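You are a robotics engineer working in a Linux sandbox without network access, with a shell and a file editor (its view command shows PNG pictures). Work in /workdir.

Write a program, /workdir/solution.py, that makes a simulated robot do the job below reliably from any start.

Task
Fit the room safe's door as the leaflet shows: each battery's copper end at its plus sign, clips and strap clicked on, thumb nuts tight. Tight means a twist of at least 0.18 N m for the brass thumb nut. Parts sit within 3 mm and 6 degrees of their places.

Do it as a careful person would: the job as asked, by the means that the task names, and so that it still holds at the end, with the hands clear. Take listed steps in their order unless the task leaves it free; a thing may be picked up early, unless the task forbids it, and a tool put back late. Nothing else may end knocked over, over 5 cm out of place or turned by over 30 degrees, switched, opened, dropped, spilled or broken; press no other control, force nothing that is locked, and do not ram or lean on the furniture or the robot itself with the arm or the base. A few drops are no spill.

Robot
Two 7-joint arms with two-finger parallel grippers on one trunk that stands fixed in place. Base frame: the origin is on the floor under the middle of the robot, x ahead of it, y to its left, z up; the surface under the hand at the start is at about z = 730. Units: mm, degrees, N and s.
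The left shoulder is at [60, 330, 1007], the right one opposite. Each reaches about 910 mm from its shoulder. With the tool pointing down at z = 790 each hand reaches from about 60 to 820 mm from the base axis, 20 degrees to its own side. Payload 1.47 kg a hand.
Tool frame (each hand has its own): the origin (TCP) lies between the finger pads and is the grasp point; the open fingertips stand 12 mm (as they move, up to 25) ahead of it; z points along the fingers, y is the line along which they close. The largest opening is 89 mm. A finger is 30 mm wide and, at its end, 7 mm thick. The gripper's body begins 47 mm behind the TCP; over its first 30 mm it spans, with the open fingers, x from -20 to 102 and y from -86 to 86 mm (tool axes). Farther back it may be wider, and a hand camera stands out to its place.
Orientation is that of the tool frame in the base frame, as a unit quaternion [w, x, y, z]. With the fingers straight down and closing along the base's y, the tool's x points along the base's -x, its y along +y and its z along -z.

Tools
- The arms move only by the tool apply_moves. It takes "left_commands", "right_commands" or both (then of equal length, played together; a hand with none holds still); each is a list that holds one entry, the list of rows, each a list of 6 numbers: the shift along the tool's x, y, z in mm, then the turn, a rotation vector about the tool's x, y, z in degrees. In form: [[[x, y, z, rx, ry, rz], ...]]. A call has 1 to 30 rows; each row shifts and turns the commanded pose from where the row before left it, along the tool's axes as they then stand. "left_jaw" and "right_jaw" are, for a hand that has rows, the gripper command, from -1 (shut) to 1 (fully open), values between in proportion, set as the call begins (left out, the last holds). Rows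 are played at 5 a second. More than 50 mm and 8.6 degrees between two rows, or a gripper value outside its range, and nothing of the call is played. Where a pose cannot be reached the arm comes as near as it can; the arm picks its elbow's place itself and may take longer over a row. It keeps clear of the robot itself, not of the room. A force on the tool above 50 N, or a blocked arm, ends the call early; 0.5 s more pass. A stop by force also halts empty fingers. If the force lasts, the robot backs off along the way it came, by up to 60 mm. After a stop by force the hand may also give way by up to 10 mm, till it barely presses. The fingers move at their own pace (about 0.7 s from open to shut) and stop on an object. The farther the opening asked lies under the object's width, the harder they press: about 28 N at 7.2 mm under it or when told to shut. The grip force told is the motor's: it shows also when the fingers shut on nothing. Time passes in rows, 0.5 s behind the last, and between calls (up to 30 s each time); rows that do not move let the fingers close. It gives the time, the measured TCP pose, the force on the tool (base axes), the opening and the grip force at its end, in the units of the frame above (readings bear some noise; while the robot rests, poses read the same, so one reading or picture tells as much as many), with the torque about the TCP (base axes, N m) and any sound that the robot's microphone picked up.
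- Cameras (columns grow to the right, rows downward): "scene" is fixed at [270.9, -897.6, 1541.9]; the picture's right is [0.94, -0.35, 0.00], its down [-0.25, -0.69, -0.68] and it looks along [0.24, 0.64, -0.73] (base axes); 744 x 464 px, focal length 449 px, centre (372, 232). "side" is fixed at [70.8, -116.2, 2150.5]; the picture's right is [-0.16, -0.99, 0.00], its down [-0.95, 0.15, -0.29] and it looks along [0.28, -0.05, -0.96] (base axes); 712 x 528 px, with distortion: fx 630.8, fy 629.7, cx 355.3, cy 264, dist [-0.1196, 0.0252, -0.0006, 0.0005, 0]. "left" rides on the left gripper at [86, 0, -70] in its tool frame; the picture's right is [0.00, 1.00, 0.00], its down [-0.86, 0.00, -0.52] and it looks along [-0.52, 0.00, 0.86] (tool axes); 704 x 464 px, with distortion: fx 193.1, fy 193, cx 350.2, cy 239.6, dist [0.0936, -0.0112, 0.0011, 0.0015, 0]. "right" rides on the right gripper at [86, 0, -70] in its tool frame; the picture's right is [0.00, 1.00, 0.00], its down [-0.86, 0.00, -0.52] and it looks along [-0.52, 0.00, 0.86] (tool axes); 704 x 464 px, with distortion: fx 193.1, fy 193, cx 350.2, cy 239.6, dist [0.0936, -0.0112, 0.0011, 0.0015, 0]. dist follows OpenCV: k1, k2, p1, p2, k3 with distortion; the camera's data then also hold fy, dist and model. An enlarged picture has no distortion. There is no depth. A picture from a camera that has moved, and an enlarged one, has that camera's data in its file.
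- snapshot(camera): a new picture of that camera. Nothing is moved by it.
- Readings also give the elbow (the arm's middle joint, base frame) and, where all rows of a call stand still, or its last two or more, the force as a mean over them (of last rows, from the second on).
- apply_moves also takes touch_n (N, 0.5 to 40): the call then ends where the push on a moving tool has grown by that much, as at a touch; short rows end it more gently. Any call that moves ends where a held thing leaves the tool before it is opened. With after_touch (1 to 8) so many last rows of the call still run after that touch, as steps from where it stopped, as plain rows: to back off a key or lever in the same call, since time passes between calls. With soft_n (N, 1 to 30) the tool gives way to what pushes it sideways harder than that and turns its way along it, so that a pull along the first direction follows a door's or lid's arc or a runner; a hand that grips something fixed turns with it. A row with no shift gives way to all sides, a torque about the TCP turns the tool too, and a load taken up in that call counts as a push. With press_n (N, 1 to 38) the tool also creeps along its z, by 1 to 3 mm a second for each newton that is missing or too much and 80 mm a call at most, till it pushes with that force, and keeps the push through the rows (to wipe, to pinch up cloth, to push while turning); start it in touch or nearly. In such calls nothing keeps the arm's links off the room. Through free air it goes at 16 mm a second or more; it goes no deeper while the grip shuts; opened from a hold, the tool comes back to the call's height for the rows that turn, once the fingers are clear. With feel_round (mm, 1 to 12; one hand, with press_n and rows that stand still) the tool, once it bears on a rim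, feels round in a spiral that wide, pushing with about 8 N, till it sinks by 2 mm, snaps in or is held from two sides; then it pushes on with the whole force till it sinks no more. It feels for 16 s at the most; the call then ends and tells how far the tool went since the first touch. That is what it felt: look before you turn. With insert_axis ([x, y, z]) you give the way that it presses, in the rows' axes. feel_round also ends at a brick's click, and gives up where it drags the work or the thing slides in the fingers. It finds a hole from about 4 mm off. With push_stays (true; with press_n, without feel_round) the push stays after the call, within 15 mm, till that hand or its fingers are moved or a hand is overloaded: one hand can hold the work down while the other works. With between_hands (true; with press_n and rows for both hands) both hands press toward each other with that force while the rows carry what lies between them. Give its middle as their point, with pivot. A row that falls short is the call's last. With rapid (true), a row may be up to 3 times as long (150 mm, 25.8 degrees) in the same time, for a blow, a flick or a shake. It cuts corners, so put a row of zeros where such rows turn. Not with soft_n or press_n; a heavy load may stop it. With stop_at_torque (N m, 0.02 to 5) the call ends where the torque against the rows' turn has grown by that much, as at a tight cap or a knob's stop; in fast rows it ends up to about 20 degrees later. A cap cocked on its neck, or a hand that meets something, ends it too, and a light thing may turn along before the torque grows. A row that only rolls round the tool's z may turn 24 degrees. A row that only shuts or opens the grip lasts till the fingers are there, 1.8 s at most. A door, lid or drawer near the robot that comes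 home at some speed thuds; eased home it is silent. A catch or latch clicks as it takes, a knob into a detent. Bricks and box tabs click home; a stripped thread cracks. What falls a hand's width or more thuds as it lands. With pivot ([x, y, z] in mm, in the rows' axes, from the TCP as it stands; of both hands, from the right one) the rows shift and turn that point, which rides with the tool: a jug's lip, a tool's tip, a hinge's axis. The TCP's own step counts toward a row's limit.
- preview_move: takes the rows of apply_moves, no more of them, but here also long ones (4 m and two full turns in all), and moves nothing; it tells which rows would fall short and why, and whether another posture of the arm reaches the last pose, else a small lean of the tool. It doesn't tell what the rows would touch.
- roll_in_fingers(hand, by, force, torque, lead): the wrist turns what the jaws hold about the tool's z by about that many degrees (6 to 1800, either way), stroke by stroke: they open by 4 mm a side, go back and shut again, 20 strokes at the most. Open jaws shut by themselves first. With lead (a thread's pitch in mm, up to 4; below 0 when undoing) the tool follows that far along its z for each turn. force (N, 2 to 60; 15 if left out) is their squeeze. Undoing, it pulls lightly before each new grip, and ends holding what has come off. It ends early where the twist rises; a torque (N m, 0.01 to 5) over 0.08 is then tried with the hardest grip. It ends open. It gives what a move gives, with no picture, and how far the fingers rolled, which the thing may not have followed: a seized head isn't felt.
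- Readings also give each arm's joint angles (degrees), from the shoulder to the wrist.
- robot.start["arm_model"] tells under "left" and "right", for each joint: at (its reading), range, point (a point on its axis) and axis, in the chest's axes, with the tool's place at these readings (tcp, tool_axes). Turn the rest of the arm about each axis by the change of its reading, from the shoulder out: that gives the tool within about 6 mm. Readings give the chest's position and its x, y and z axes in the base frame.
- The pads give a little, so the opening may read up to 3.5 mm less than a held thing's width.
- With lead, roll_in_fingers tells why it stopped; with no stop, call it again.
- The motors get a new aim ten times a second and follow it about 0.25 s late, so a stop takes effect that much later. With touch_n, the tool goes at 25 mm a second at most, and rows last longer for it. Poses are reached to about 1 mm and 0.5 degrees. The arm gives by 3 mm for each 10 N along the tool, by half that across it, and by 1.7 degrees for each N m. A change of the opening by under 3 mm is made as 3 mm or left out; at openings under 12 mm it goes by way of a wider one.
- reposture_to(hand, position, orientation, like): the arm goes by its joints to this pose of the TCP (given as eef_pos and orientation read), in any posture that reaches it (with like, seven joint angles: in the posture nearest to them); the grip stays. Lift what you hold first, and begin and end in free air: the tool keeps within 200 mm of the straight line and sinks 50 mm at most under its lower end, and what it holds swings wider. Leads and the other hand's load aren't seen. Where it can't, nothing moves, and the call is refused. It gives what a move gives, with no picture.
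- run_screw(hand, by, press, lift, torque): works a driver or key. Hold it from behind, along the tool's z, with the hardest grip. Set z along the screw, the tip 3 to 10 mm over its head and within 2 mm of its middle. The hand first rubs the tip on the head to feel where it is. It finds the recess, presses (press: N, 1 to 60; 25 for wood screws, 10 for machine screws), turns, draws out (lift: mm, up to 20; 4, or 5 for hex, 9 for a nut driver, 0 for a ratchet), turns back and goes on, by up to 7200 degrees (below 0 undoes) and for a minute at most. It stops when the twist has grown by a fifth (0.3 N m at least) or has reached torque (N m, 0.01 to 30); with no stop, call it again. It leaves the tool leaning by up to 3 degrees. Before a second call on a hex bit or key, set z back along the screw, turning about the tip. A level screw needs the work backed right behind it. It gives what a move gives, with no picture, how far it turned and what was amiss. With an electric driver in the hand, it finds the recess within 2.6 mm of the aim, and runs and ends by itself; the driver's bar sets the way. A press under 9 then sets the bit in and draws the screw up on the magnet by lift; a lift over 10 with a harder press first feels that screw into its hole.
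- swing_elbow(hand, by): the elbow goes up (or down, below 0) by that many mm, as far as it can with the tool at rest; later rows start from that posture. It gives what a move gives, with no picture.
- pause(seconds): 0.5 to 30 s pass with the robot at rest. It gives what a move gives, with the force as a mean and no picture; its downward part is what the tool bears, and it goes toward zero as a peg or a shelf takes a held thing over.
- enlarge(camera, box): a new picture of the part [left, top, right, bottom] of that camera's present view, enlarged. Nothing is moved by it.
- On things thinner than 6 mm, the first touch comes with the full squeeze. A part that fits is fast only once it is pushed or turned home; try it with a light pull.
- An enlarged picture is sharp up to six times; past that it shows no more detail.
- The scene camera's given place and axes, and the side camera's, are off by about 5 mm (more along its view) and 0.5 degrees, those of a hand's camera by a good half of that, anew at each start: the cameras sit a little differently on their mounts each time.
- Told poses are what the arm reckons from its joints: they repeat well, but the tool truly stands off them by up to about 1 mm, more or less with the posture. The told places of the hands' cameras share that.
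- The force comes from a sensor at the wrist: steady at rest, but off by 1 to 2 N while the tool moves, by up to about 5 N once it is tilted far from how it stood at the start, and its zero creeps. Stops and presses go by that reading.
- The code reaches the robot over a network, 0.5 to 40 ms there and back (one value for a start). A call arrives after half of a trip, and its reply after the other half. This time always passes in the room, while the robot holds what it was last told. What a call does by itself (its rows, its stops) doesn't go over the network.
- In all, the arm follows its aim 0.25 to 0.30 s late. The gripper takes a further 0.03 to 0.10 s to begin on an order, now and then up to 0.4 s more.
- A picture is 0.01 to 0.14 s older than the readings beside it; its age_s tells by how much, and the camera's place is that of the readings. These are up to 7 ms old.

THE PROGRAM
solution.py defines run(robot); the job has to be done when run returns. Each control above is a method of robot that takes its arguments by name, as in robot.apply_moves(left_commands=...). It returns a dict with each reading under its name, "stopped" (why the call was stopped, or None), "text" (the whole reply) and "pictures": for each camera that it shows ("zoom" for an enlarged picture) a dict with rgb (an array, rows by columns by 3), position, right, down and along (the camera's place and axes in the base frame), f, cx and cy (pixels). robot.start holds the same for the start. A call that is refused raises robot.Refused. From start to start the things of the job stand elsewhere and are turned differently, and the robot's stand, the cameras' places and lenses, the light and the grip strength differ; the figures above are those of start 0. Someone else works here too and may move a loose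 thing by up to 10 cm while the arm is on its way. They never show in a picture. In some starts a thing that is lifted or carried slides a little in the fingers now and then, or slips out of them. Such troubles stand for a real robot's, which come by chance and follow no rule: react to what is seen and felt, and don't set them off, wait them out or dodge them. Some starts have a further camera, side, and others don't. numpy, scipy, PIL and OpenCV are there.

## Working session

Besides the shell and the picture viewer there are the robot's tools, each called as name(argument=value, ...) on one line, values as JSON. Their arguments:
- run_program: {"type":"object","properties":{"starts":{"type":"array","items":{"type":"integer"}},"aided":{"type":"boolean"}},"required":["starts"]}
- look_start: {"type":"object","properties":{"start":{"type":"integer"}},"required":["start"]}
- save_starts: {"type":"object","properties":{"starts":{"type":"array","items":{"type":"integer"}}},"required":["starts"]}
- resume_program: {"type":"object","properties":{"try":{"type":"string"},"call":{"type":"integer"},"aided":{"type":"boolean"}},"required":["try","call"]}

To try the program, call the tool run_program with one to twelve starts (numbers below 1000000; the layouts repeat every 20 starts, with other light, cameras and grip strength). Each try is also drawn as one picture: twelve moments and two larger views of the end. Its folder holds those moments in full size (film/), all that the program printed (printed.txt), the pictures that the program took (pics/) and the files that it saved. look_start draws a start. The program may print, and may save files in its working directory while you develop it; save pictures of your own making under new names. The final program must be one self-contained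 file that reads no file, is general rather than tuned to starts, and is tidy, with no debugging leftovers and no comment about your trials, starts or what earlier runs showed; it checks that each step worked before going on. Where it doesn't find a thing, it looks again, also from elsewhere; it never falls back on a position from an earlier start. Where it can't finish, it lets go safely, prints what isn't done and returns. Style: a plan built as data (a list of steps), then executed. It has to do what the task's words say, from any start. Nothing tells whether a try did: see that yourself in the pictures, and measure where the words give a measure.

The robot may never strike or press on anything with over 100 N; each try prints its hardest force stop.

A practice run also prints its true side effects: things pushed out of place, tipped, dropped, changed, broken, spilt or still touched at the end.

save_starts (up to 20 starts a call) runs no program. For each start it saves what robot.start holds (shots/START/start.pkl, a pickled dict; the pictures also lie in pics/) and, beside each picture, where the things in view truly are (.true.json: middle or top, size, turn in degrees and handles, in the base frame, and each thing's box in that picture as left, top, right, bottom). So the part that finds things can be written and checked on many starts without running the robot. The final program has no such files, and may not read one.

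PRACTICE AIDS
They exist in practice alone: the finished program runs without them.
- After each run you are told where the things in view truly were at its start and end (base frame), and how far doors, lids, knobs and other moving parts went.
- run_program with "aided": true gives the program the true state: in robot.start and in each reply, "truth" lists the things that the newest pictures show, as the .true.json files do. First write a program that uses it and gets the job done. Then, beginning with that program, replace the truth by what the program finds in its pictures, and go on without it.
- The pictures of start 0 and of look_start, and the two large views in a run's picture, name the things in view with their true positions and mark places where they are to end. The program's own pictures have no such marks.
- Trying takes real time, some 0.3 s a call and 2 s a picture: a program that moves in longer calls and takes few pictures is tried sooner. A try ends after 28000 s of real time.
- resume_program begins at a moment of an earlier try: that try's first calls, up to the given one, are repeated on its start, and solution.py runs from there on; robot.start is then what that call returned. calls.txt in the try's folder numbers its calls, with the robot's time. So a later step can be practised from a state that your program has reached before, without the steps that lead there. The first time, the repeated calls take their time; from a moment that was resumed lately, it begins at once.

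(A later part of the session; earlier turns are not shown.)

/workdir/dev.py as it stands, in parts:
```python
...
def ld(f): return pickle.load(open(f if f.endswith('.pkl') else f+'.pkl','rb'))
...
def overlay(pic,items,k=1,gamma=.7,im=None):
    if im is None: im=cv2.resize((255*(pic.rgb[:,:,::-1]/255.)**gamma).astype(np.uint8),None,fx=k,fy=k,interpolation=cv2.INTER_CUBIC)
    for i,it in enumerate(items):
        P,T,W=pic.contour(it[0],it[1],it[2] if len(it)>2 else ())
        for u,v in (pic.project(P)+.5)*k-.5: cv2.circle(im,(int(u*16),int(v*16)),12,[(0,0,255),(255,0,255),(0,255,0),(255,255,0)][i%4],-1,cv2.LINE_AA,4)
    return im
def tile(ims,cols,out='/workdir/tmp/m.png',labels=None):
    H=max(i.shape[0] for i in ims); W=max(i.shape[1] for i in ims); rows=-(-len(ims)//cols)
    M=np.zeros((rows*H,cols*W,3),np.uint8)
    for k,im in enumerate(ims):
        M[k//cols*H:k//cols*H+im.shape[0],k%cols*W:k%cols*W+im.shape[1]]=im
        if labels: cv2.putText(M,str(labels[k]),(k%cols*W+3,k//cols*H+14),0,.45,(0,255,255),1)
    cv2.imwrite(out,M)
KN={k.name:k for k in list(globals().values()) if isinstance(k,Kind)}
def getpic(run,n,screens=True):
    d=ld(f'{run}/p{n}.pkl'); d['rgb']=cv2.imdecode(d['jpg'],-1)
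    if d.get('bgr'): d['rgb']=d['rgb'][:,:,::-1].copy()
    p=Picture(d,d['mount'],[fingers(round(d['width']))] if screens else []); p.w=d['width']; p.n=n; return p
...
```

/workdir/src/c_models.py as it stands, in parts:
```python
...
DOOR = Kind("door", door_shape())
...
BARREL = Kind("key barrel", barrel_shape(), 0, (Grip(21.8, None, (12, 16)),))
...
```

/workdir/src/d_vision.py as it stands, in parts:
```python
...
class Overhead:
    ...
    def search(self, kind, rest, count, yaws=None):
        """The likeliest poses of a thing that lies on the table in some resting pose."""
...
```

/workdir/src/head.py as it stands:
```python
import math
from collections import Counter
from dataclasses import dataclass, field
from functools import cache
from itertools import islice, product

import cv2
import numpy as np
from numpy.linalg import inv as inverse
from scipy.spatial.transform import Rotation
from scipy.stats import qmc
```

```bash
cd /workdir; for s in 14; do echo "== $s"; grep -v '^$' runs/011_start$s/printed.txt | grep -v '  door\|^survey\|  plus\|  line\|  load' | sed "s/'right_//g; s/\] \['stopped'.*//" | cut -c1-420 | tail -n +13; done
```

```text
== 14
STEP 2 clip 88.0 23
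  see clip 0.8 [-0.8 -0.2 -0.3] [ 0.  -0.   0.2]
  grip 33.6 14 33.6 21.8 [-0.5, 0.2, 0.1] [-30.6, 24.1, -11.7, 124.7, 9.4, 32.0, -39.6]
  held 0.67 vs plan [1.2  0.39 2.15] [ 0.2 -0.2 -0.3] moved [ 0.59 -0.57  0.19]
  down [ 0.92 -0.49  0.7 ] [-0.4, -0.7, 1.5] True []
  push 12 [ 1.35 -0.72 -0.8 ] [-0.5, -2.0, -1.9] True ['heard: snap']
  seated 0.89 [ 0.   -0.03  1.03] [ 0.3 -1.   0. ]
STEP 3 clip 107.5 29
  see clip 0.82 [-0.  -1.3 -0.2] [ 0. -0. -0.]
  grip 33.6 14 33.6 24.1 [-0.4, 0.2, 0.1] [-32.7, 31.2, -14.5, 113.0, 12.5, 37.6, -31.4]
  held 0.73 vs plan [-0.29  0.46  1.17] [ 0.2  0.1 -0.2] moved [1.05 0.77 0.03]
  down [ 0.1  -0.35  0.59] [-1.0, 0.5, 0.9] True []
  push 12 [ 0.29 -0.54 -0.51] [-1.1, -0.1, -2.0] True ['heard: snap']
  seated 0.85 [ 0.16 -0.1   0.65] [ 0.2 -0.9  0.3]
STEP 4 yoke 127.8 35
  see yoke 0.64 [ 1.5  1.8 -0.3] [-0.  -0.   0.2]
  grip 14 14 14.0 22.1 [-0.7, 0.0, 0.8] [-30.3, 7.4, -0.1, 149.1, 0.5, 23.5, 43.7]
  held 0.71 vs plan [-0.08 -0.1  -0.39] [-0.1  0.2  0.4] moved [-0.5   0.82 -0.16]
  down [-0.49 -0.4   0.89] [-0.5, 0.0, 0.8] True []
  seated 0.84 [-0.5  -0.17 -0.45] [ 0.7 -0.1 -0.5]
STEP 5 key barrel 146.9 41
  see key barrel 0.79 [ 0.3  0.3 -0.2] [0. 0. 0.]
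  grip 21.8 14 21.6 21.5 [-0.7, -1.0, 0.2] [17.5, 35.1, 11.7, 103.9, -10.3, 42.1, 94.4]
  held 0.72 vs plan [ 0.85 -1.26  0.41] [ 0.2 -0.  -0.4] moved [-0.33 -1.38 -0.09]
  down [0.47 1.18 8.57] [-0.3, -0.1, 0.0] True []
  seated 0.16 [ 0.92 -1.08 -2.74] [0.9 0.9 0. ]
STEP 6 motor 163.2 47
  see motor 0.64 [ 1.9  2.8 -0.1] [-0.  0. -3.]
  grip 24 14 23.9 20.7 [-0.1, -0.3, 0.0] [31.2, 31.5, 28.5, 115.4, -22.9, 38.9, 43.4]
  held 0.65 vs plan [ 1.67  0.05 -0.13] [-0.1 -0.4  0.1] moved [0.25 0.66 0.2 ]
  down [-0.58  0.04  0.28] [-2.1, -0.2, 7.5] False []
  seated 0.48 [-0.15  0.33 -0.5 ] [ 0.  -0.  -0.1]
STEP 7 small gear 182.0 53
  see small gear 0.86 [-0.6  0.9  0.4] [ 0.  -0.  -1.8]
  grip 13.3 14 13.2 19.9 [-0.4, 0.0, 0.5] [32.8, 43.3, 33.4, 97.2, -29.4, 49.0, 20.5]
  held 0.69 vs plan [ 1.41  2.14 -0.89] [ 0.2 -0.6 -1.3] moved [-0.13  1.24 -0.12]
  down [-0.26 -0.26  0.2 ] [-0.3, -0.5, 0.5] True []
  seated 0.84 [-0.14  0.16  0.46] [-0.2 -0.1 -0.5]
STEP 8 large gear 201.5 59
  see large gear 0.92 [-0.4 -2.5  0.4] [-0.  -0.  -2.8]
  grip 13.3 14 13.2 23.4 [-0.1, -0.2, 0.3] [4.2, -7.4, 28.1, 164.8, 10.6, 22.2, -5.0]
  held 0.83 vs plan [ 0.94  0.37 -1.06] [-0.3 -0.4 -0.1] moved [ 0.13  0.18 -0.19]
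  down [-0.36  0.36  1.27] [0.5, -0.1, 1.0] True []
  seated 0.91 [0.13 0.13 1.37] [-0.1  0.1  1.3]
STEP 9 circuit board 216.7 65
  see circuit board 0.82 [ 1.3  0.3 -0.3] [ 0. -0. -0.]
  grip 15.4 14 16.0 24.2 [-0.1, -0.3, 0.1] [43.6, 58.0, 10.7, 63.0, -10.6, 59.9, 105.0]
  held 0.83 vs plan [-1.09 -0.06 -0.87] [-0.   0.   0.2] moved [-0.16  0.64 -0.39]
  down [-0.65  0.21  0.33] [-0.3, -0.2, 0.7] True []
  seated 0.76 [-0.51  0.69  0.25] [ 0.6 -0.   0.1]
STEP 10 battery 235.0 71
  see battery 0.91 [-1.1 -0.4  0.1] [ 0.   0.  -0.6]
  grip 49.8 14 50.0 21.9 [-0.4, -0.3, -0.2] [26.7, 19.9, 8.1, 130.7, -5.3, 29.7, 106.8]
  held 0.93 vs plan [0.15 0.1  0.4 ] [ 0.1  0.  -0. ] moved [ 0.31 -0.27 -0.07]
  down [-0.78  0.24  4.96] [-2.3, -0.1, 3.4] False []
  seated 0.88 [ 0.2   0.33 -0.01] [-0.1  0.5 -0.5]
STEP 11 battery 250.1 77
  see battery 0.85 [1.3 1.7 0.1] [-0.   0.   0.4]
  grip 49.8 9 50.0 23.7 [-0.3, -0.6, 0.7] [9.9, 26.5, 36.6, 126.0, -27.7, 35.3, -111.8]
  held 0.85 vs plan [ 0.18 -0.36  0.78] [-0.2  0.1  0.3] moved [ 0.03  0.52 -0.12]
  down [0.06 0.48 5.71] [-1.7, -0.4, 3.4] False []
  seated 0.86 [-0.06 -0.71 -0.37] [0.2 0.6 0. ]
STEP 12 battery 271.1 83
  see battery 0.9 [ 1.7  4.4 -0. ] [-0.   0.  -0.3]
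  grip 49.8 9 50.0 23.7 [-0.2, -0.6, 0.0] [20.8, 41.7, 25.5, 98.1, -23.7, 45.7, -32.8]
  held 0.68 vs plan [0.22 0.84 0.78] [0.2 0.  0.5] moved [ 0.1  -0.28 -0.16]
  down [-0.26  0.03  5.52] [-1.8, -1.2, 4.5] False []
  seated 0.85 [-0.14  0.59 -0.1 ] [-0.2  0.5 -0.6]
STEP 13 battery 288.6 89
 ferry right 14 12.0 [567.46 -18.08]
  see battery 0.76 [ 2.  -2.  -0.2] [ 0.  -0.   0.4]
  grip 14 14 14.0 19.8 [-0.7, -0.3, -0.1] [21.4, 56.4, 21.8, 69.9, -34.5, 61.9, -65.6]
  held 0.87 vs plan [0.17 0.   1.08] [ 0.1 -0.2  0.1] moved [ 0.15  0.02 -0.05]
  see battery 0.89 [ 0.3 -2.1 -0.1] [ 0.  0. -0.]
  grip 49.8 14 50.4 22.7 [0.0, -0.6, -0.2] [21.0, 40.7, 12.5, 96.0, -11.5, 44.5, 10.9]
  held 0.88 vs plan [0.24 0.12 0.63] [ 0.1  0.1 -0.2] moved [ 0.25  0.33 -0.15]
  down [-0.02  0.49  5.14] [-1.0, -0.7, 2.9] False []
  seated 0.85 [-0.1  -0.34 -0.03] [0.1 0.6 0.4]
STEP 14 strap 318.0 97
  see strap 0.75 [-1.6  0.6 -0.4] [-0.  -0.   0.3]
  grip 18 14 18.1 20.0 [0.2, -0.4, -0.1] [33.6, 42.9, 12.4, 91.2, -11.4, 47.4, 49.5]
  held 0.69 vs plan [-0.12 -1.53  1.43] [-0.1 -0.1  0.4] moved [ 1.39 -0.08 -0.05]
  down [ 0.78 -0.28  4.42] [-1.5, -0.8, 5.2] False []
  push 12 [ 0.78 -0.32  4.52] [-1.1, -0.8, 2.4] True []
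  push 15 [ 0.75 -0.39  4.52] [-0.8, -0.7, 1.9] True []
  push 18 [ 0.21 -0.09  3.82] [0.5, -1.3, 0.0] True ['heard: snap']
  seated 0.84 [-0.02 -0.18  2.81] [ 0.5  0.  -0. ]
STEP 15 gear bridge 339.7 103
  see gear bridge 0.73 [-0.7 -0.8 -0.4] [-0.   0.   0.2]
  grip 11.8 14 12.0 21.7 [-0.1, -0.7, 0.4] [-19.1, 21.9, -6.6, 126.3, 4.6, 31.9, -76.8]
  held 0.74 vs plan [-0.02  0.9  -2.45] [-0.1 -0.2  0. ] moved [-0.42 -0.46 -0.51]
  down [ 0.04 -0.19  0.23] [-0.4, -0.5, 1.0] True []
  seated 0.77 [-0.09 -0.63 -0.58] [ 0.4 -0.4 -0.1]
STEP 16 thumb nut 356.0 109
  see thumb nut 0.74 [ 0.7  1.4 -0. ] [0. 0. 0.]
  grip 25.2 14 23.9 23.4 [-0.4, -0.1, 0.2] [-20.7, 39.4, 4.5, 97.3, -4.3, 43.7, -104.1]
  held 0.77 vs plan [-0.02 -0.7   0.64] [ 0.2 -0.2  0. ] moved [-1.02  0.2   0.04]
  down [-0.75  0.33  6.64] [-0.3, -0.4, 0.0] True []
  roll ['time: 434.0', eef_pos: [536.1, -294.9, 791.9]', orientation: [-0.001, 0.1, 0.995, -0.002]', contact_force: [-0.7, -0.8, 0.1]', mean force: [-0.49, -0.96, 0.17]', wrist_torque: [0.14, -0.1, -0.01]', width: 37.2', grip_force: 0.1', joint angles: [49.9, 25.4, -46.3, 125.2, 28.3, 40.4, 175.6]', elbow: [190.9, -232.9, 1255.9]', 'fingers rolled: 1210.0', 'strokes: 7'
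  roll ['time: 493.9', eef_pos: [536.0, -295.7, 790.1]', orientation: [0.003, 0.104, 0.995, 0.001]', contact_force: [-0.1, -0.8, -0.1]', mean force: [-0.25, -0.8, 0.17]', wrist_torque: [0.13, 0.0, -0.01]', width: 37.2', grip_force: 0.0', joint angles: [49.6, 25.2, -46.0, 125.8, 29.1, 39.4, 175.3]', elbow: [190.9, -234.0, 1256.0]', 'fingers rolled: 900.0', 'strokes: 6'
  seated 0.72 [-0.27  0.08  0.89] [-0.1  0.  -0. ]
STEP 17 thumb nut 495.8 115
 ferry right 25.2 11.0 [ 627.46 -498.08]
FAILED Trouble('there is no free way') 
  File "solution.py", line 1466, in carry_out
    self.take(other, part, hold)
    ~~~~~~~~~^^^^^^^^^^^^^^^^^^^
  File "solution.py", line 1369, in take
    self.travel(arm, raised(part.frame @ hold.tool, CRUISE - 10), width=hold.width + play)
    ~~~~~~~~~~~^^^^^^^^^^^^^^^^^^^^^^^^^^^^^^^^^^^^^^^^^^^^^^^^^^^^^^^^^^^^^^^^^^^^^^^^^^^
  File "solution.py", line 1365, in travel
    arm.go(*self.planner.route(arm, goal), **options)
            ~~~~~~~~~~~~~~~~~~^^^^^^^^^^^
  File "solution.py", line 1233, in route
    raise Trouble("there is no free way")
<run_path>.Trouble: there is no free way
STEP 17 thumb nut 523.9 125
 ferry right 25.2 11.0 [ 627.46 -498.08]
  see thumb nut 0.72 [1.4 2.4 0.1] [ 0. -0. -0.]
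  grip 25.2 14 26.0 23.2 [0.0, -1.0, 0.4] [-30.8, 66.7, 21.4, 51.0, 1.0, 71.9, 69.0]
  held 0.85 vs plan [ 0.    0.36 -0.48] [-0.   0.  -0.1] moved [ 0.41  0.36 -0.18]
  see thumb nut 0.76 [ 0.3 -0.7  0. ] [-0. -0.  0.]
  grip 25.2 14 26.0 24.2 [-0.4, -1.2, 0.1] [-29.4, 40.1, 15.0, 97.5, -14.1, 44.1, 82.4]
  held 0.8 vs plan [-0.09 -0.24  0.19] [ 0.2  0.  -0. ] moved [ 0.02  0.43 -0.01]
  down [0.11 0.3  6.76] [0.5, -1.0, 0.9] True []
  roll ['time: 619.0', eef_pos: [391.9, -292.5, 792.1]', orientation: [0.006, 0.1, 0.995, 0.001]', contact_force: [0.0, -1.1, 0.1]', mean force: [0.16, -0.98, 0.14]', wrist_torque: [0.17, 0.02, 0.0]', width: 38.8', grip_force: 0.0', joint angles: [-64.0, -16.5, 75.5, 155.7, 31.4, 31.8, 175.2]', elbow: [75.1, -244.0, 1291.8]', 'fingers rolled: 1090.0', 'strokes: 7'
  roll ['time: 679.6', eef_pos: [391.1, -292.6, 789.5]', orientation: [0.007, 0.109, 0.994, 0.004]', contact_force: [0.1, -0.9, 0.2]', mean force: [0.23, -0.75, 0.41]', wrist_torque: [0.16, 0.03, -0.01]', width: 39.2', grip_force: 0.1', joint angles: [-63.8, -15.5, 75.3, 156.2, 30.9, 30.5, 176.5]', elbow: [77.1, -248.8, 1292.9]', 'fingers rolled: 900.0', 'strokes: 6'
  seated 0.73 [-0.03  0.28  1.36] [-0.2 -0.1 -0. ]
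```

View /workdir/runs/011_start13/film.png

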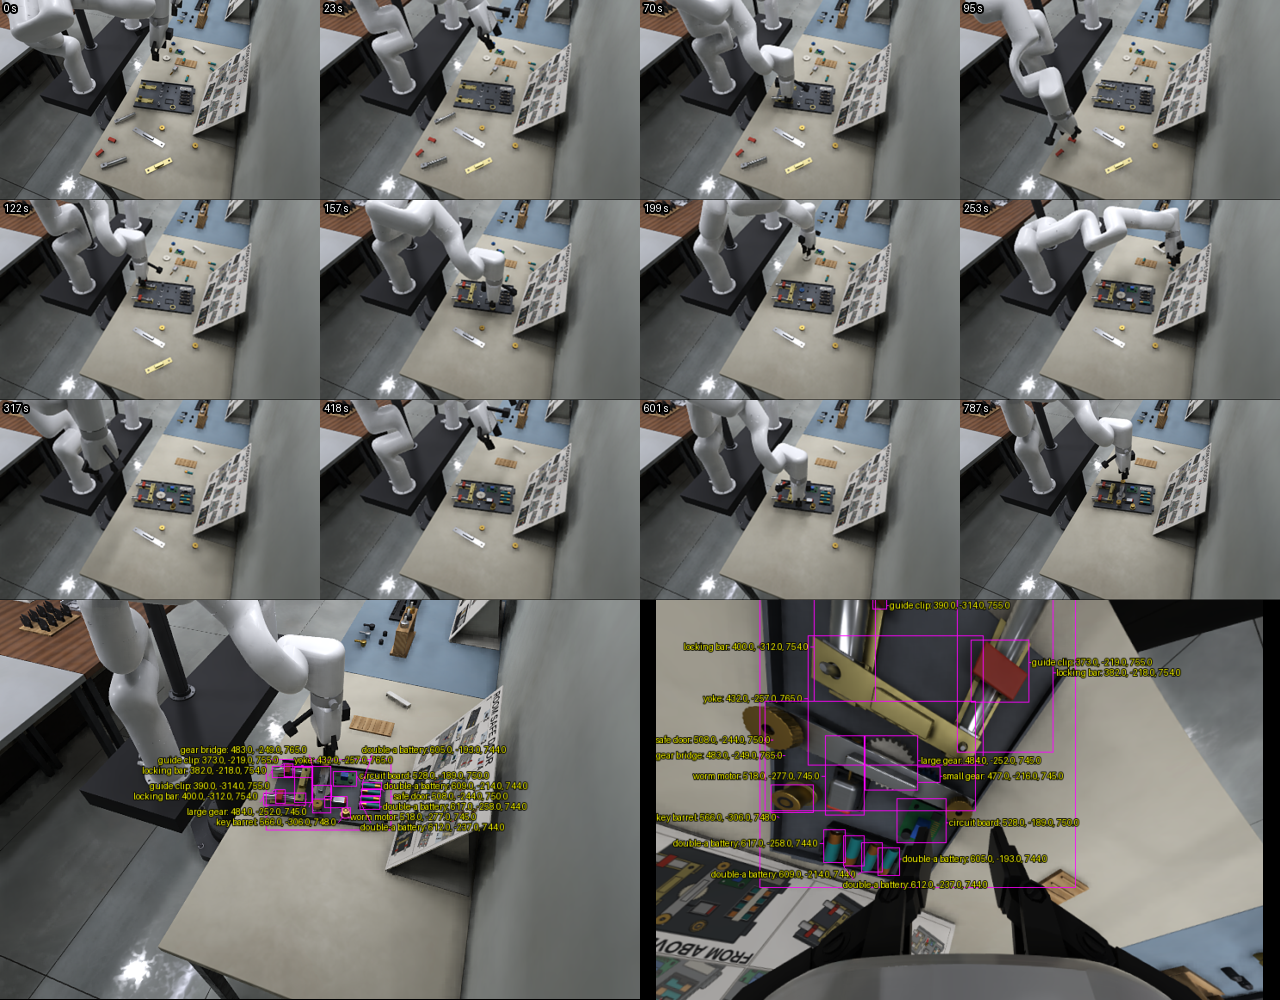

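```bash
cd /workdir && for s in 13 5 2; do echo "== $s"; grep -v '^$' runs/011_start$s/printed.txt | python -c "
import sys,re
out=''
for l in sys.stdin:
    l=l.rstrip()
    if l.startswith('STEP'): print(out); out=l[5:].replace('locking ','').replace('circuit ','')
    elif l.startswith('  down'): out+=' | D'+re.sub(r'\] \[.*?\] ','] ',l[6:]).replace('True','T').replace('False','F').replace(' []','')
    elif l.startswith('  push'): out+=' | P'+l[7:9]+re.search(r'\[.*?\]',l).group(0)+('snap' if 'snap' in l else '')
    elif l.startswith('  seated'): out+=' | S'+l[8:]
    elif l.startswith('  grip'): out+=' | G'+' '.join(l.split()[3:5])
    elif l.startswith('FAILED'): out+=' | '+l[:110]
    elif l.startswith(' ferry'): out+=' |'+l
    elif l.startswith('  load'):
        v=[float(x) for x in re.findall(r'-?\d+\.?\d*',l)]
        if max(map(abs,v[2:8]))>1.5: out+=' | L'+l[6:]
    elif l.startswith('  roll'): out+=' | R '+re.sub(r\"'right_(orientation|contact_force|mean force|grip_force|joint angles|elbow|width): [^']*', \",'',l.split(\"] ['stopped\")[0][8:])
print(out)
" | sed 's/  */ /g'; done
```

```text
== 13

0 bar 52.0 11 | G18.0 26.9 | D [-0.51 -0.05 0.6 ] T | S 0.62 [-0.47 -0.28 0.53] [-1. -0.5 -0.2]
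1 bar 71.6 17 | G18.0 26.7 | D [0.77 0.19 1.41] T | S 0.58 [ 0.01 -0.25 1.22] [-1.5 -0.3 0.2]
2 clip 91.9 23 | G34.0 25.0 | L 0.69 0.77 [ 2.28 -0.33 -1.66] [-0.02 -2.76 0.16] 34.0 | D [-0.15 0.03 0.8 ] T | P12[ 0.44 -0.17 -0.5 ]snap | S 0.82 [-0.17 -0.04 1.02] [ 0.1 -1.1 -0. ]
3 clip 111.1 29 | G33.6 24.1 | L 0.7 0.82 [ 2.15 -0.29 -1.53] [ 0.04 -2.79 0.11] 33.6 | D [ 0.71 -0.07 -0.74] T ['heard: snap'] | S 0.83 [ 0.04 -0.02 0.59] [ 0.3 -0.8 0.1]
4 yoke 128.2 35 | G14.0 24.9 | D [-1.02 -0.43 -0.7 ] F | S 0.81 [-0.54 -0.01 -0.15] [ 0.9 -0.3 0. ]
5 key barrel 145.9 41 | G21.6 24.4 | D [0.11 0.28 8.42] T | S 0.54 [ 1.43 1.41 -4.4 ] [-1. 1.4 -0. ]
6 motor 162.7 47 | G24.0 25.8 | D [-0.4 0.34 -0. ] F | S 0.58 [-0.21 0.52 0.37] [-0.3 -0.8 -0.4]
7 small gear 178.7 53 | G13.6 23.3 | D [0.36 0.98 0.24] T | S 0.83 [-0.13 0.21 0.7 ] [-0.2 0. -0.4]
8 large gear 196.0 59 | G13.6 26.6 | D [-0.24 0.71 0.9 ] T | S 0.89 [0.17 0.53 1.34] [-0.3 0.1 -0.4]
9 board 211.3 65 | G16.0 24.5 | D [-1.12 -0.73 0.22] F | S 0.72 [-0.55 -0.62 0.3 ] [ 0.3 -0.2 0.1]
10 battery 231.9 71 | G50.0 24.4 | L 0.85 0.92 [ 0.08 1.6 -1.97] [0.09 0.16 0.13] 50.0 | D [-0.75 0.95 4.9 ] F | S 0.8 [-0.26 0.4 -0.13] [-0.1 0.3 -0.3]
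11 battery 249.7 77 | ferry right 14 17.0 [579.39 -26.12] | G14.0 23.8 | G50.0 25.2 | D [0.49 0.55 4.32] F | S 0.88 [-0.57 0.08 0.78] [-0. 0.2 -0.1]
12 battery 278.8 85 | G50.0 26.4 | D [-0.4 -0.08 5.66] F | S 0.83 [ 0.17 0.19 -0.22] [-0.1 0.8 -0.3]
13 battery 295.0 91 | ferry left 49.8 0.0 [579.39 -26.12] | G50.4 25.6 | G50.0 24.6 | D [-0.05 -0.04 5.03] F | S 0.69 [ 0.05 -0.16 0.57] [0. 0.2 0.2]
14 strap 339.5 99 | FAILED TypeError('cannot unpack non-iterable NoneType object') Traceback (most recent call last):
14 strap 386.2 109 | FAILED TypeError('cannot unpack non-iterable NoneType object') Traceback (most recent call last):
15 gear bridge 438.2 119 | G12.0 26.9 | D [-0.66 0.18 -0.01] T | S 0.81 [-0.05 0.47 0.45] [-0.1 -0.1 0.4]
16 thumb nut 465.9 125 | G25.2 23.3 | D [-0.69 0.08 6.14] T | R 'time: 540.9', 'right_eef_pos: [496.0, -318.7, 792.6]', 'right_wrist_torque: [0.01, 0.0, 0.0]', 'fingers rolled: 1060.0', 'strokes: 7' | R 'time: 600.5', 'right_eef_pos: [495.9, -319.3, 791.0]', 'right_wrist_torque: [-0.01, 0.0, 0.0]', 'fingers rolled: 910.0', 'strokes: 6' | S 0.72 [-0.23 -0.09 0.77] [ 0.4 -0.4 0. ]
17 thumb nut 602.4 131 | ferry right 25.2 6.0 [ 639.39 -466.12] | FAILED Trouble('there is no free way')
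17 thumb nut 630.2 141 | ferry right 25.2 6.0 [ 639.39 -466.12] | G24.0 21.9 | G24.0 26.6 | D [-0.42 0.02 5.7 ] T | R 'time: 726.7', 'right_eef_pos: [470.7, -177.5, 791.7]', 'right_wrist_torque: [0.02, 0.03, -0.01]', 'fingers rolled: 1010.0', 'strokes: 7' | R 'time: 785.5', 'right_eef_pos: [470.1, -177.9, 788.9]', 'right_wrist_torque: [0.02, 0.03, -0.01]', 'fingers rolled: 910.0', 'strokes: 6' | S 0.69 [-0.14 -0.28 1.24] [-0. -0.3 -0. ]
== 5

0 bar 55.1 11 | G17.9 27.9 | D [0.44 0.04 0.96] T | S 0.62 [-0.42 0.39 0.8 ] [ 1. -0. 0.1]
1 bar 72.9 17 | G17.9 27.6 | L 0.49 0.55 [-0.52 -0.01 -1.96] [-0.45 2.68 0.15] 17.9 | D [ 0.19 -0.36 -1.18] T | S 0.6 [ 0.48 0.9 -0.16] [0.9 0.3 0.8]
2 clip 91.8 23 | G33.6 26.3 | L 0.66 0.75 [ 1.63 -0.26 -1.02] [-0.03 -2.76 0.12] 33.6 | D [ 0.7 -0.46 0.89] T | P12[ 0.79 -0. -0.32]snap | S 0.81 [-0.19 -0.17 0.8 ] [-0. -0.8 -0.2]
3 clip 115.1 29 | G33.6 25.7 | L 0.62 0.75 [ 1.54 -0.21 -0.95] [ 0. -2.94 0.21] 33.6 | D [ 0.21 -0.48 1.09] T | P12[ 0.63 -0.23 -0.4 ]snap | S 0.81 [-0.1 0.15 0.63] [-0.1 -0.7 -0.2]
4 yoke 134.4 35 | G14.0 26.2 | D [ 0.34 -0.51 0.68] T | S 0.71 [ 0.14 0.5 -0.64] [ 0.9 -0.4 0.1]
5 key barrel 151.2 41 | G21.6 24.6 | D [0.15 0.76 8.55] T | S 0.2 [ 1.2 1.44 -3.73] [-1.2 1.1 -0. ]
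6 motor 165.4 47 | G24.1 25.0 | D [ 0.58 -0.75 0.17] T | S 0.63 [-0.35 -0.44 0.1 ] [ 0.3 0.8 -0.1]
7 small gear 183.0 53 | ferry right 13.3 11.0 [594.23 -65.09] | G14.0 24.3 | G13.7 24.6 | D [0.27 0.42 0.06] T | S 0.85 [ 0.11 -0.06 0.05] [0.1 0.4 0.3]
8 large gear 214.3 61 | G14.0 27.1 | D [0.64 0.46 1.02] T | S 0.88 [ 0.16 -0.04 1.15] [ 0. 0.2 -0.3]
9 board 229.5 67 | G16.0 25.7 | D [ 0.76 -0.06 -0.07] T | S 0.71 [ 0.18 -0.06 0.26] [-0.9 -0. -0.1]
10 battery 249.0 73 | G50.1 26.7 | D [ 0.64 -0.48 3.63] F | S 0.84 [ 0.52 0.22 -0.66] [-0.1 0.9 0.5]
11 battery 267.0 79 | G50.1 25.8 | D [-0.02 0.28 3.73] F | S 0.87 [-0.04 0.73 -0.16] [-0.2 0.8 -0.3]
12 battery 283.2 85 | FAILED TypeError('cannot unpack non-iterable NoneType object') Traceback (most recent call last):
12 battery 331.3 95 | FAILED TypeError('cannot unpack non-iterable NoneType object') Traceback (most recent call last):
13 battery 383.1 105 | G50.1 26.3 | D [-0.78 0.98 9.08] T | S 0.43 [-1.16 -0.79 2.61] [0.2 1. 3.4]
14 strap 408.4 111 | ferry left 18 0.0 [514.23 74.91] | G17.9 25.8 | G17.9 23.9 | D [ 0.03 -1.17 7.12] T | P12[-0.16 -1.16 7.11] | P15[ 0.08 -0.67 5.42] | P18[-0.07 -0.69 5.31] | P21[-0.17 -0.62 5.3 ] | P24[-0.03 -0.57 5.19] | P28[-0.37 -2. 0.51] | S 0.86 [0.07 0.06 4.87] [-1.4 -0.2 -0.1]
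15 gear bridge 466.6 119 | G12.0 26.9 | D [ 0.34 1.24 -0.44] T | S 0.81 [ 0.71 0.57 -0.72] [-0.3 -0.5 0.1]
16 thumb nut 485.2 125 | G26.0 26.4 | D [-0.18 0.52 6.25] T | R 'time: 558.7', 'right_eef_pos: [367.2, -278.5, 794.0]', 'right_wrist_torque: [-0.05, 0.04, 0.0]', 'fingers rolled: 1110.0', 'strokes: 7' | R 'time: 618.7', 'right_eef_pos: [366.8, -279.0, 791.1]', 'right_wrist_torque: [-0.02, 0.03, 0.0]', 'fingers rolled: 900.0', 'strokes: 6' | S 0.68 [-0.24 -0.05 0.47] [-0. -0.2 0. ]
17 thumb nut 620.6 131 | FAILED Trouble('there is no free way') ~^^^
17 thumb nut 645.8 141 | G24.4 23.6 | D [0.32 0.22 5.87] T | R 'time: 727.2', 'right_eef_pos: [504.9, -239.2, 793.6]', 'right_wrist_torque: [-0.02, 0.08, -0.01]', 'fingers rolled: 1060.0', 'strokes: 7' | R 'time: 786.5', 'right_eef_pos: [505.4, -239.5, 791.6]', 'right_wrist_torque: [0.0, 0.05, 0.01]', 'fingers rolled: 940.0', 'strokes: 6' | S 0.69 [-0.25 0.11 0.78] [-0. -0.4 -0. ]
== 2

0 bar 53.4 11 | G17.9 24.6 | D [-0.37 0.85 0.75] T | S 0.55 [ 0.21 -0.09 0.24] [-0.2 0.1 -0.8]
1 bar 72.0 17 | G17.9 28.0 | D [-0.05 0.13 0.36] T | S 0.58 [ 0.13 -0.94 1.04] [-0.9 0.2 -0.8]
2 clip 87.6 23 | G33.6 25.4 | L 0.77 0.83 [-1.83 0.29 -1.31] [0.06 2.12 0.05] 33.6 | D [ 0.27 -0.49 1.05] T | P12[ 0.27 -0.49 1.05] | P15[-0.21 -0.2 -0.05]snap | S 0.87 [0.19 0.04 1.14] [-0.2 1.1 0.2]
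3 clip 109.3 29 | G33.6 25.4 | L 0.78 0.84 [-2.28 0.35 -1.67] [0.02 2.48 0.05] 33.6 | D [-0.31 -0.6 1.25] T | P12[-0.4 -0.34 -0.35]snap | S 0.84 [ 0.05 -0.11 0.81] [-0. 1.1 0.2]
4 yoke 128.3 35 | G14.1 25.7 | L 0.62 0.8 [-0.01 1.6 -1.31] [0.26 0.07 0.16] 14.1 | D [ 0.11 -0.99 0.4 ] T | S 0.78 [-0.24 -0.07 -0.6 ] [0.8 0.7 0.2]
5 key barrel 147.7 41 | G21.6 24.8 | D [0.05 0.37 8.21] T | S 0.1 [ 0.51 0.76 -2.21] [-0.7 0.4 -0. ]
6 motor 164.8 47 | FAILED TypeError('cannot unpack non-iterable NoneType object') Traceback (most recent call last):
6 motor 190.2 57 | FAILED TypeError('cannot unpack non-iterable NoneType object') Traceback (most recent call last):
7 small gear 231.1 67 | G13.6 26.6 | D [0.6 0.73 0.5 ] T | S 0.81 [0.19 0.19 0.24] [-0.1 0.1 0.2]
8 large gear 263.1 73 | G14.1 25.8 | D [0.5 0.99 0.92] T | S 0.88 [0.03 0.23 1.18] [-0.2 0.1 -0.4]
9 board 281.1 79 | G16.0 26.0 | D [-0.01 0.98 0.2 ] T | S 0.74 [0.18 0.53 0.25] [0.4 0.1 0.4]
10 battery 298.2 85 | G50.4 27.2 | D [0.3 0.4 3.79] F | S 0.86 [ 0.18 0.63 -0.19] [-0.2 0.4 -0.1]
11 battery 318.0 91 | G50.4 25.3 | D [ 0.72 -0.32 4.9 ] F | S 0.81 [ 0.4 -0.26 -0.47] [0.1 0.8 0.1]
12 battery 334.9 97 | G50.4 25.0 | D [-0.42 1.03 4.48] F | S 0.78 [0.32 0.52 0.04] [-0.1 0.8 -0.4]
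13 battery 350.6 103 | G50.4 24.9 | D [-0.16 -0.64 3.67] F | S 0.84 [-0.52 -0.25 -0.07] [0.1 0.4 0.3]
14 strap 368.9 109 | ferry left 18 0.0 [588.17 -39.49] | G17.9 24.1 | G17.9 23.7 | D [ 0.9 -1.13 4.45] F | P12[ 0.89 -1.13 4.55] | P15[ 0.85 -1.28 4.56] | P18[ 0.14 -1.19 3.45]snap | S 0.82 [ 0.01 -0.07 2.37] [ 0.7 -0. 0.2]
15 gear bridge 414.9 117 | G12.0 26.6 | D [ 0.36 1.19 -0.79] T | S 0.8 [ 0.42 0.78 -0.59] [-0.3 0.4 0.1]
16 thumb nut 433.7 123 | G25.6 25.1 | D [0.43 0.01 7.43] T | R 'time: 510.9', 'right_eef_pos: [535.0, -253.2, 791.9]', 'right_wrist_torque: [0.03, 0.02, 0.0]', 'fingers rolled: 1130.0', 'strokes: 7' | R 'time: 571.9', 'right_eef_pos: [534.8, -253.2, 791.5]', 'right_wrist_torque: [0.0, 0.06, 0.0]', 'fingers rolled: 940.0', 'strokes: 6' | S 0.74 [-0.24 0.17 1.12] [0.2 0. 0. ]
17 thumb nut 573.9 129 | FAILED Trouble('there is no free way') ~^^^
17 thumb nut 599.1 139 | G15.2 0.0 | FAILED Trouble("the fingers didn't close on the thumb nut") Traceback (most recent call last):
```

```bash
cd /workdir && cat > t8.py <<'EOF'
from dev import *
ims=[];lab=[]
for s in (14,13):
    run=f'runs/011_start{s}'; L=ld(run+'/log.pkl'); I=[i for i,e in enumerate(L) if e['kind']=='key barrel']
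    a=[i for i in I if L[i]['tag']=='load'][-1]; b=I[-1]; h=[i for i in I if L[i]['tag']=='held'][-1]
    p=getpic(run,L[h]['n']); ims.append(overlay(p,[(BARREL.shape,L[h]['frame'])]))
    p=getpic(run,L[a]['n']); ims.append(overlay(p,[(BARREL.shape,L[a]['frame']),(DOOR.shape,L[a+1]['frame'],[(BARREL.shape,L[a]['frame'])])]))
    p=getpic(run,L[b]['n']); ims.append(overlay(p,[(DOOR.shape,L[a+1]['frame'])]))
tile([i[20:420,130:580] for i in ims],3)
EOF
python t8.py
```

```text
(no output)
```

View /workdir/tmp/m.png

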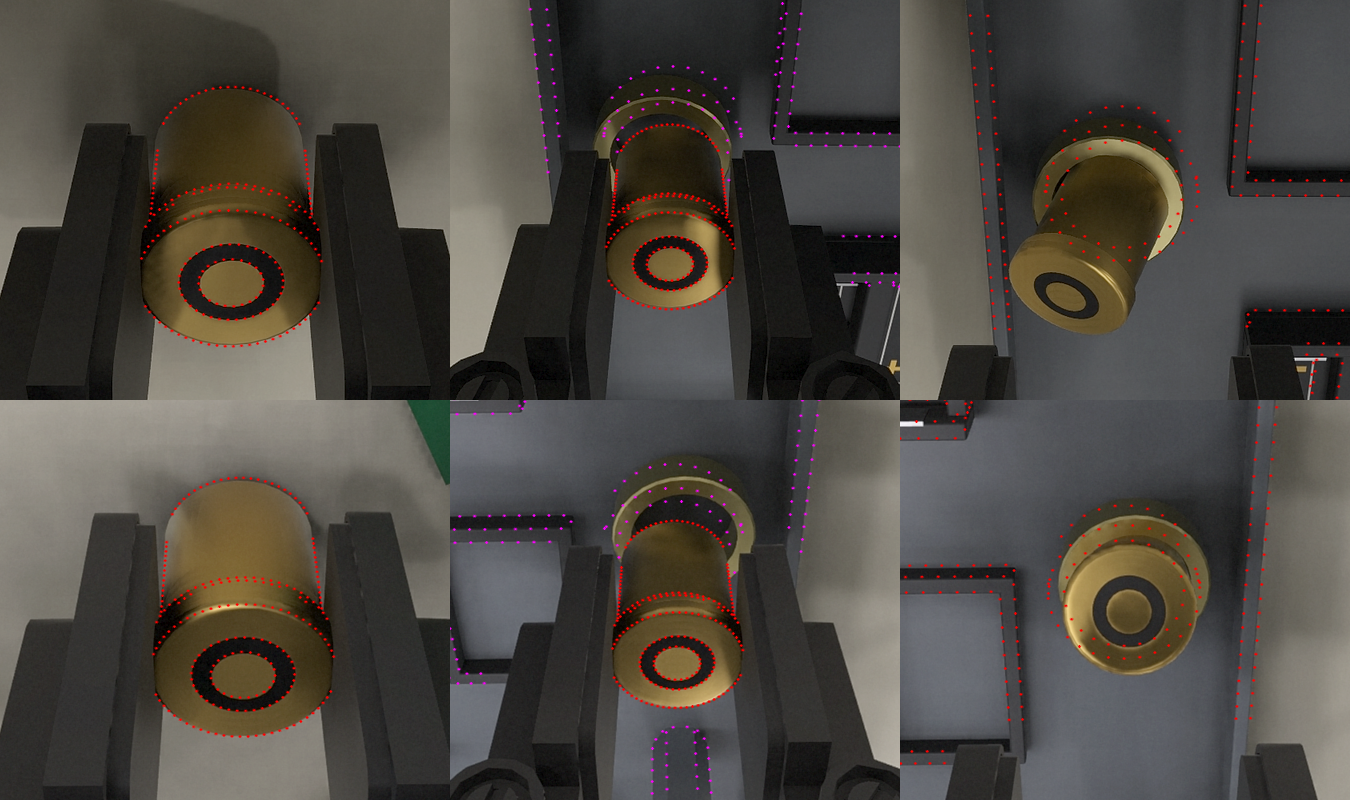

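```bash
cd /workdir && sed -n '17,200p' dimfit.py; cat doorfit.py | head -60
```

```text
    return [(s,d['tool'])]
def dimfit(build,par,free,D,frame,mount,spreads,fit_mount=False,pose_sd=(5,5,.01,.01,.01,3),cam_sd=(.3,.05),par_sd=3,pics=None):
    if pics is None: pics=[Picture(d,mount,finger_screen(d)) for d in D]
    N=len(pics); K=len(free); own=np.zeros((N,6)); m=np.r_[mount[:3,3],turn_of(mount)]; tw=np.zeros(6); f0=frame; p0=dict(par)
    for sp in spreads:
        S=build(par); Sd=[]
        for k in free:
            for e in (1e-4,-1e-4):
                s=build({**par,k:par[k]+e})
                if len(s.edges)==len(S.edges): break
            Sd.append((s,e))
        rows=[];offs=[];st=[];ws=[]
        for i,p in enumerate(pics):
            p.camera=p.told@pose(m[:3],m[3:])@pose(own[i,:3],own[i,3:])
            eye=carry(inverse(frame),p.camera[:3,3]); P,T,W,keep=raw(S,eye)
            keep[keep]=~p.screened(carry(frame,P[keep])); keep[keep]=~S.hides(P[keep]+unit(eye-P[keep])*1.5,eye,-.1)
            Pw=carry(frame,P[keep]); sd,o,s=p.edges_near(Pw,T[keep]@frame[:3,:3].T,max(2.5*sp,.8))
            J=np.zeros((len(Pw),K+12+6*N))
            for j,(s2,e) in enumerate(Sd): J[:,j]=(((raw(s2,eye)[0]-P)[keep]@frame[:3,:3].T)*sd).sum(1)/e
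            J[:,K:K+6]=twist_rows(Pw,sd,frame); C=-twist_rows(Pw,sd,p.camera); J[:,K+6:K+12]=C; J[:,K+12+6*i:K+18+6*i]=C
            rows.append(J);offs.append(o);st.append(s);ws.append(W[keep])
        J=np.vstack(rows);o=np.vstack(offs);s=np.vstack(st);W=np.concatenate(ws)
        sds=np.r_[[par_sd]*K,pose_sd,[5]*3+[.5]*3 if fit_mount else [1e-4]*6,([cam_sd[0]]*3+[cam_sd[1]]*3)*N]
        cur=np.r_[[par[k]-p0[k] for k in free],tw,m-np.r_[mount[:3,3],turn_of(mount)],own.ravel()]
        x=np.zeros(J.shape[1])
        for _ in range(4):
            r,t=likeliest(o-(J@x)[:,None],s,sp); w=t*W/(sp*3)**2
            H=J.T@(J*w[:,None])+np.diag(1/sds**2); x+=np.linalg.solve(H,J.T@(w*r)-(cur+x)/sds**2)
        par={**par,**{k:par[k]+x[j] for j,k in enumerate(free)}}
        frame=frame@pose(x[K:K+3],x[K+3:K+6]); tw+=x[K:K+6]; m=m+x[K+6:K+12]; own+=x[K+12:].reshape(N,6)
    for i,p in enumerate(pics): p.camera=p.told@pose(m[:3],m[3:])@pose(own[i,:3],own[i,3:])
    sd=np.sqrt(np.diag(np.linalg.inv(H)))
    print('trust %.2f rms %.3f'%(np.average(t,weights=W),np.sqrt((t*r*r).sum()/t.sum())),'pose',frame[:3,3],turn_of(frame),'mount',m,'own',np.sqrt((own**2).mean(0)))
    print(' '.join(f'{k}={par[k]:.2f}'+('?' if sd[j]>.2 else '') for j,k in enumerate(free)))
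    return par,frame,pose(m[:3],m[3:]),pics
class NS:
    def __init__(s,d): s.__dict__=d
def rect(c,s): return np.array(c)+np.array([(-1,-1),(1,-1),(1,1),(-1,1)])*np.array(s)/2
ALONG_X=pose(rotation=(0,90,0))
from dimfit import *
DP=dict(pz=4,L=150,Wd=95,rz=14,rt=3,gy=48,gx0=54,gw=27,gz=9,sx=55.5,st=3,sw=18,sz=15,rx=70.5,rl=25,ry=10.5,rtk=3,rz2=12,cx=124,cl=16,cy=11,ct=3.5,cz=28,
 px=21,py=72,hr=7.5,hz=26,sr=3,stz=41,g1x=21,g1y=4,g2x=21,g2y=-33.5,wr=7,wz=7,pr=2.5,pinz=26,kx=-46,ky=72,kr=14,ki=10.5,kz=12,
 mx=-29,my=35,ml=42,mw=31,mil=36,miw=25,mz=8,bx=-33,by=-50,bdx=21.5,bdy=15.5,br=4.5,br2=3,bz=10,bpr=1.5,bpz=18,
 hx=-110.5,hy=1,hp=22,hfz=7,dl=44,dw=8,hl=60,hw=91,het=3,hez=15,hst=3,hsz=12,dvw=6.5,dvz=10,tl=18,ty=43,tt=3,tz=24,lx=-108,ly=-74,ll=62,lw=24,hgx=-155,hgr=6,hgz=8,hgy=60,hgl=36)
def door(p):
    p=NS(p); s=Shape(3)
    s.box((0,0),(2*p.L,2*p.Wd),0,p.pz,weight=0)
    s.outline([(p.L,-p.Wd+4),(p.L,p.Wd-4)],p.pz,.5)
    for k in (1,-1):
        s.box((0,k*(p.Wd-p.rt/2)),(2*p.L,p.rt),0,p.rz,bevel=.3,weight=.5)
        s.box(((p.gx0+p.L)/2,k*p.gy),(p.L-p.gx0,p.gw),p.pz,p.gz,bevel=.3,foot=False)
        s.box((p.sx,k*p.gy),(p.st,p.sw),p.gz,p.sz,bevel=.3,foot=False)
        for j in (1,-1):
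            s.box((p.rx,k*p.gy+j*p.ry),(p.rl,p.rtk),p.gz,p.rz2,bevel=.3,foot=False)
            s.box((p.cx,k*p.gy+j*p.cy),(p.cl,p.ct),p.gz,p.cz,bevel=.3,foot=False)
            c=(p.bx+k*p.bdx,p.by+j*p.bdy)
            s.rod(c,p.br if k==j else p.br2,p.pz,p.bz)
            if k==j: s.rod(c,p.bpr,p.bz,p.bpz,bevel=.7,foot=False)
        s.prism([np.array([p.px,k*p.py])+bearing(30+60*i)[:2]*p.hr for i in range(6)],p.pz,p.hz)
        s.rod((p.px,k*p.py),p.sr,p.hz,p.stz,bevel=.7,foot=False)
        s.box((p.hx+k*(p.hl-p.het)/2,p.hy),(p.het,p.hw),p.pz,p.hez,bevel=.3,weight=.5)
        s.box((p.hx,p.hy+k*(p.hw-p.hst)/2),(p.hl-2*p.het,p.hst),p.pz,p.hsz,bevel=.3,weight=.5)
        s.box((p.hx,p.hy+k*p.ty),(p.tl,p.tt),p.hsz,p.tz,bevel=.3,weight=.5,foot=False)
        s.rod((-p.hgz,k*p.hgy),p.hgr,-p.hgl/2,p.hgl/2,frame=pose((p.hgx,k*p.hgy,p.hgz),(90,0,0))@pose((p.hgz,-k*p.hgy,0)),weight=.5)
    s.box((-p.L+p.rt/2,0),(p.rt,2*p.Wd),0,p.rz,bevel=.3,weight=.5)
    for c in ((p.g1x,p.g1y),(p.g2x,p.g2y)):
        s.rod(c,p.wr,p.pz,p.wz,foot=False); s.rod(c,p.pr,p.wz,p.pinz,bevel=.7,foot=False)
    s.rod((p.kx,p.ky),p.kr,p.pz,p.kz,bevel=.3); s.circle((p.kx,p.ky),p.ki,p.kz)
    s.box((p.mx,p.my),(p.ml,p.mw),p.pz,p.mz,bevel=.3); s.outline(rect((p.mx,p.my),(p.mil,p.miw)),p.mz)
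    for i in range(4):
        s.outline(rect((p.hx,p.hy+(i-1.5)*p.hp),(p.dl+.6,p.dw+.6)),p.hfz,.5); s.outline(rect((p.hx,p.hy+(i-1.5)*p.hp),(p.dl-.6,p.dw-.6)),p.hfz,.5)
    for i in range(3): s.box((p.hx,p.hy+(i-1)*p.hp),(p.hl-2*p.het,p.dvw),p.hfz,p.dvz,bevel=.3,weight=.5,foot=False)
    s.outline(rect((p.lx,p.ly),(p.ll,p.lw)),p.pz+.2)
    return s
if __name__=='__main__':
    D=[ld(f'runs/006_start0/d{k}') for k in range(16) if k!=8]
    F=flat(602.5,-194.5,730,95)
    par,F,M,pics=dimfit(door,DP,[],D,F,np.eye(4),[4,4,3,3,2,2,1.5],True)
    free=[k for k in DP if k not in('L',)]
    par,F,M,pics=dimfit(door,par,free,D,F,M,[2,1.5,1.5,1,1,.7,.7,.5,.5,.35,.35,.25],True,pics=pics,cam_sd=(.4,.08))
    pickle.dump((par,F,M),open('tmp/door.pkl','wb'))
    S=door(par); tile([overlay(pics[i],[(S,F)],1.35) for i in (3,5,8,12)],2)
```

```bash
cd /workdir && cat > t8.py <<'EOF'
from dev import *
ims=[];lab=[]
run=f'runs/011_start14'; L=ld(run+'/log.pkl')
for k in ('motor','small gear','circuit board','strap','gear bridge','thumb nut'):
    i=[i for i,e in enumerate(L) if e['kind']==k and e['tag']=='held'][0]
    p=getpic(run,L[i]['n']); ims.append(cv2.resize(overlay(p,[(KN[k].shape,L[i]['frame'])]),None,fx=.9,fy=.9,interpolation=cv2.INTER_AREA))
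tile(ims,2)
EOF
python t8.py
```

```text
(no output)
```

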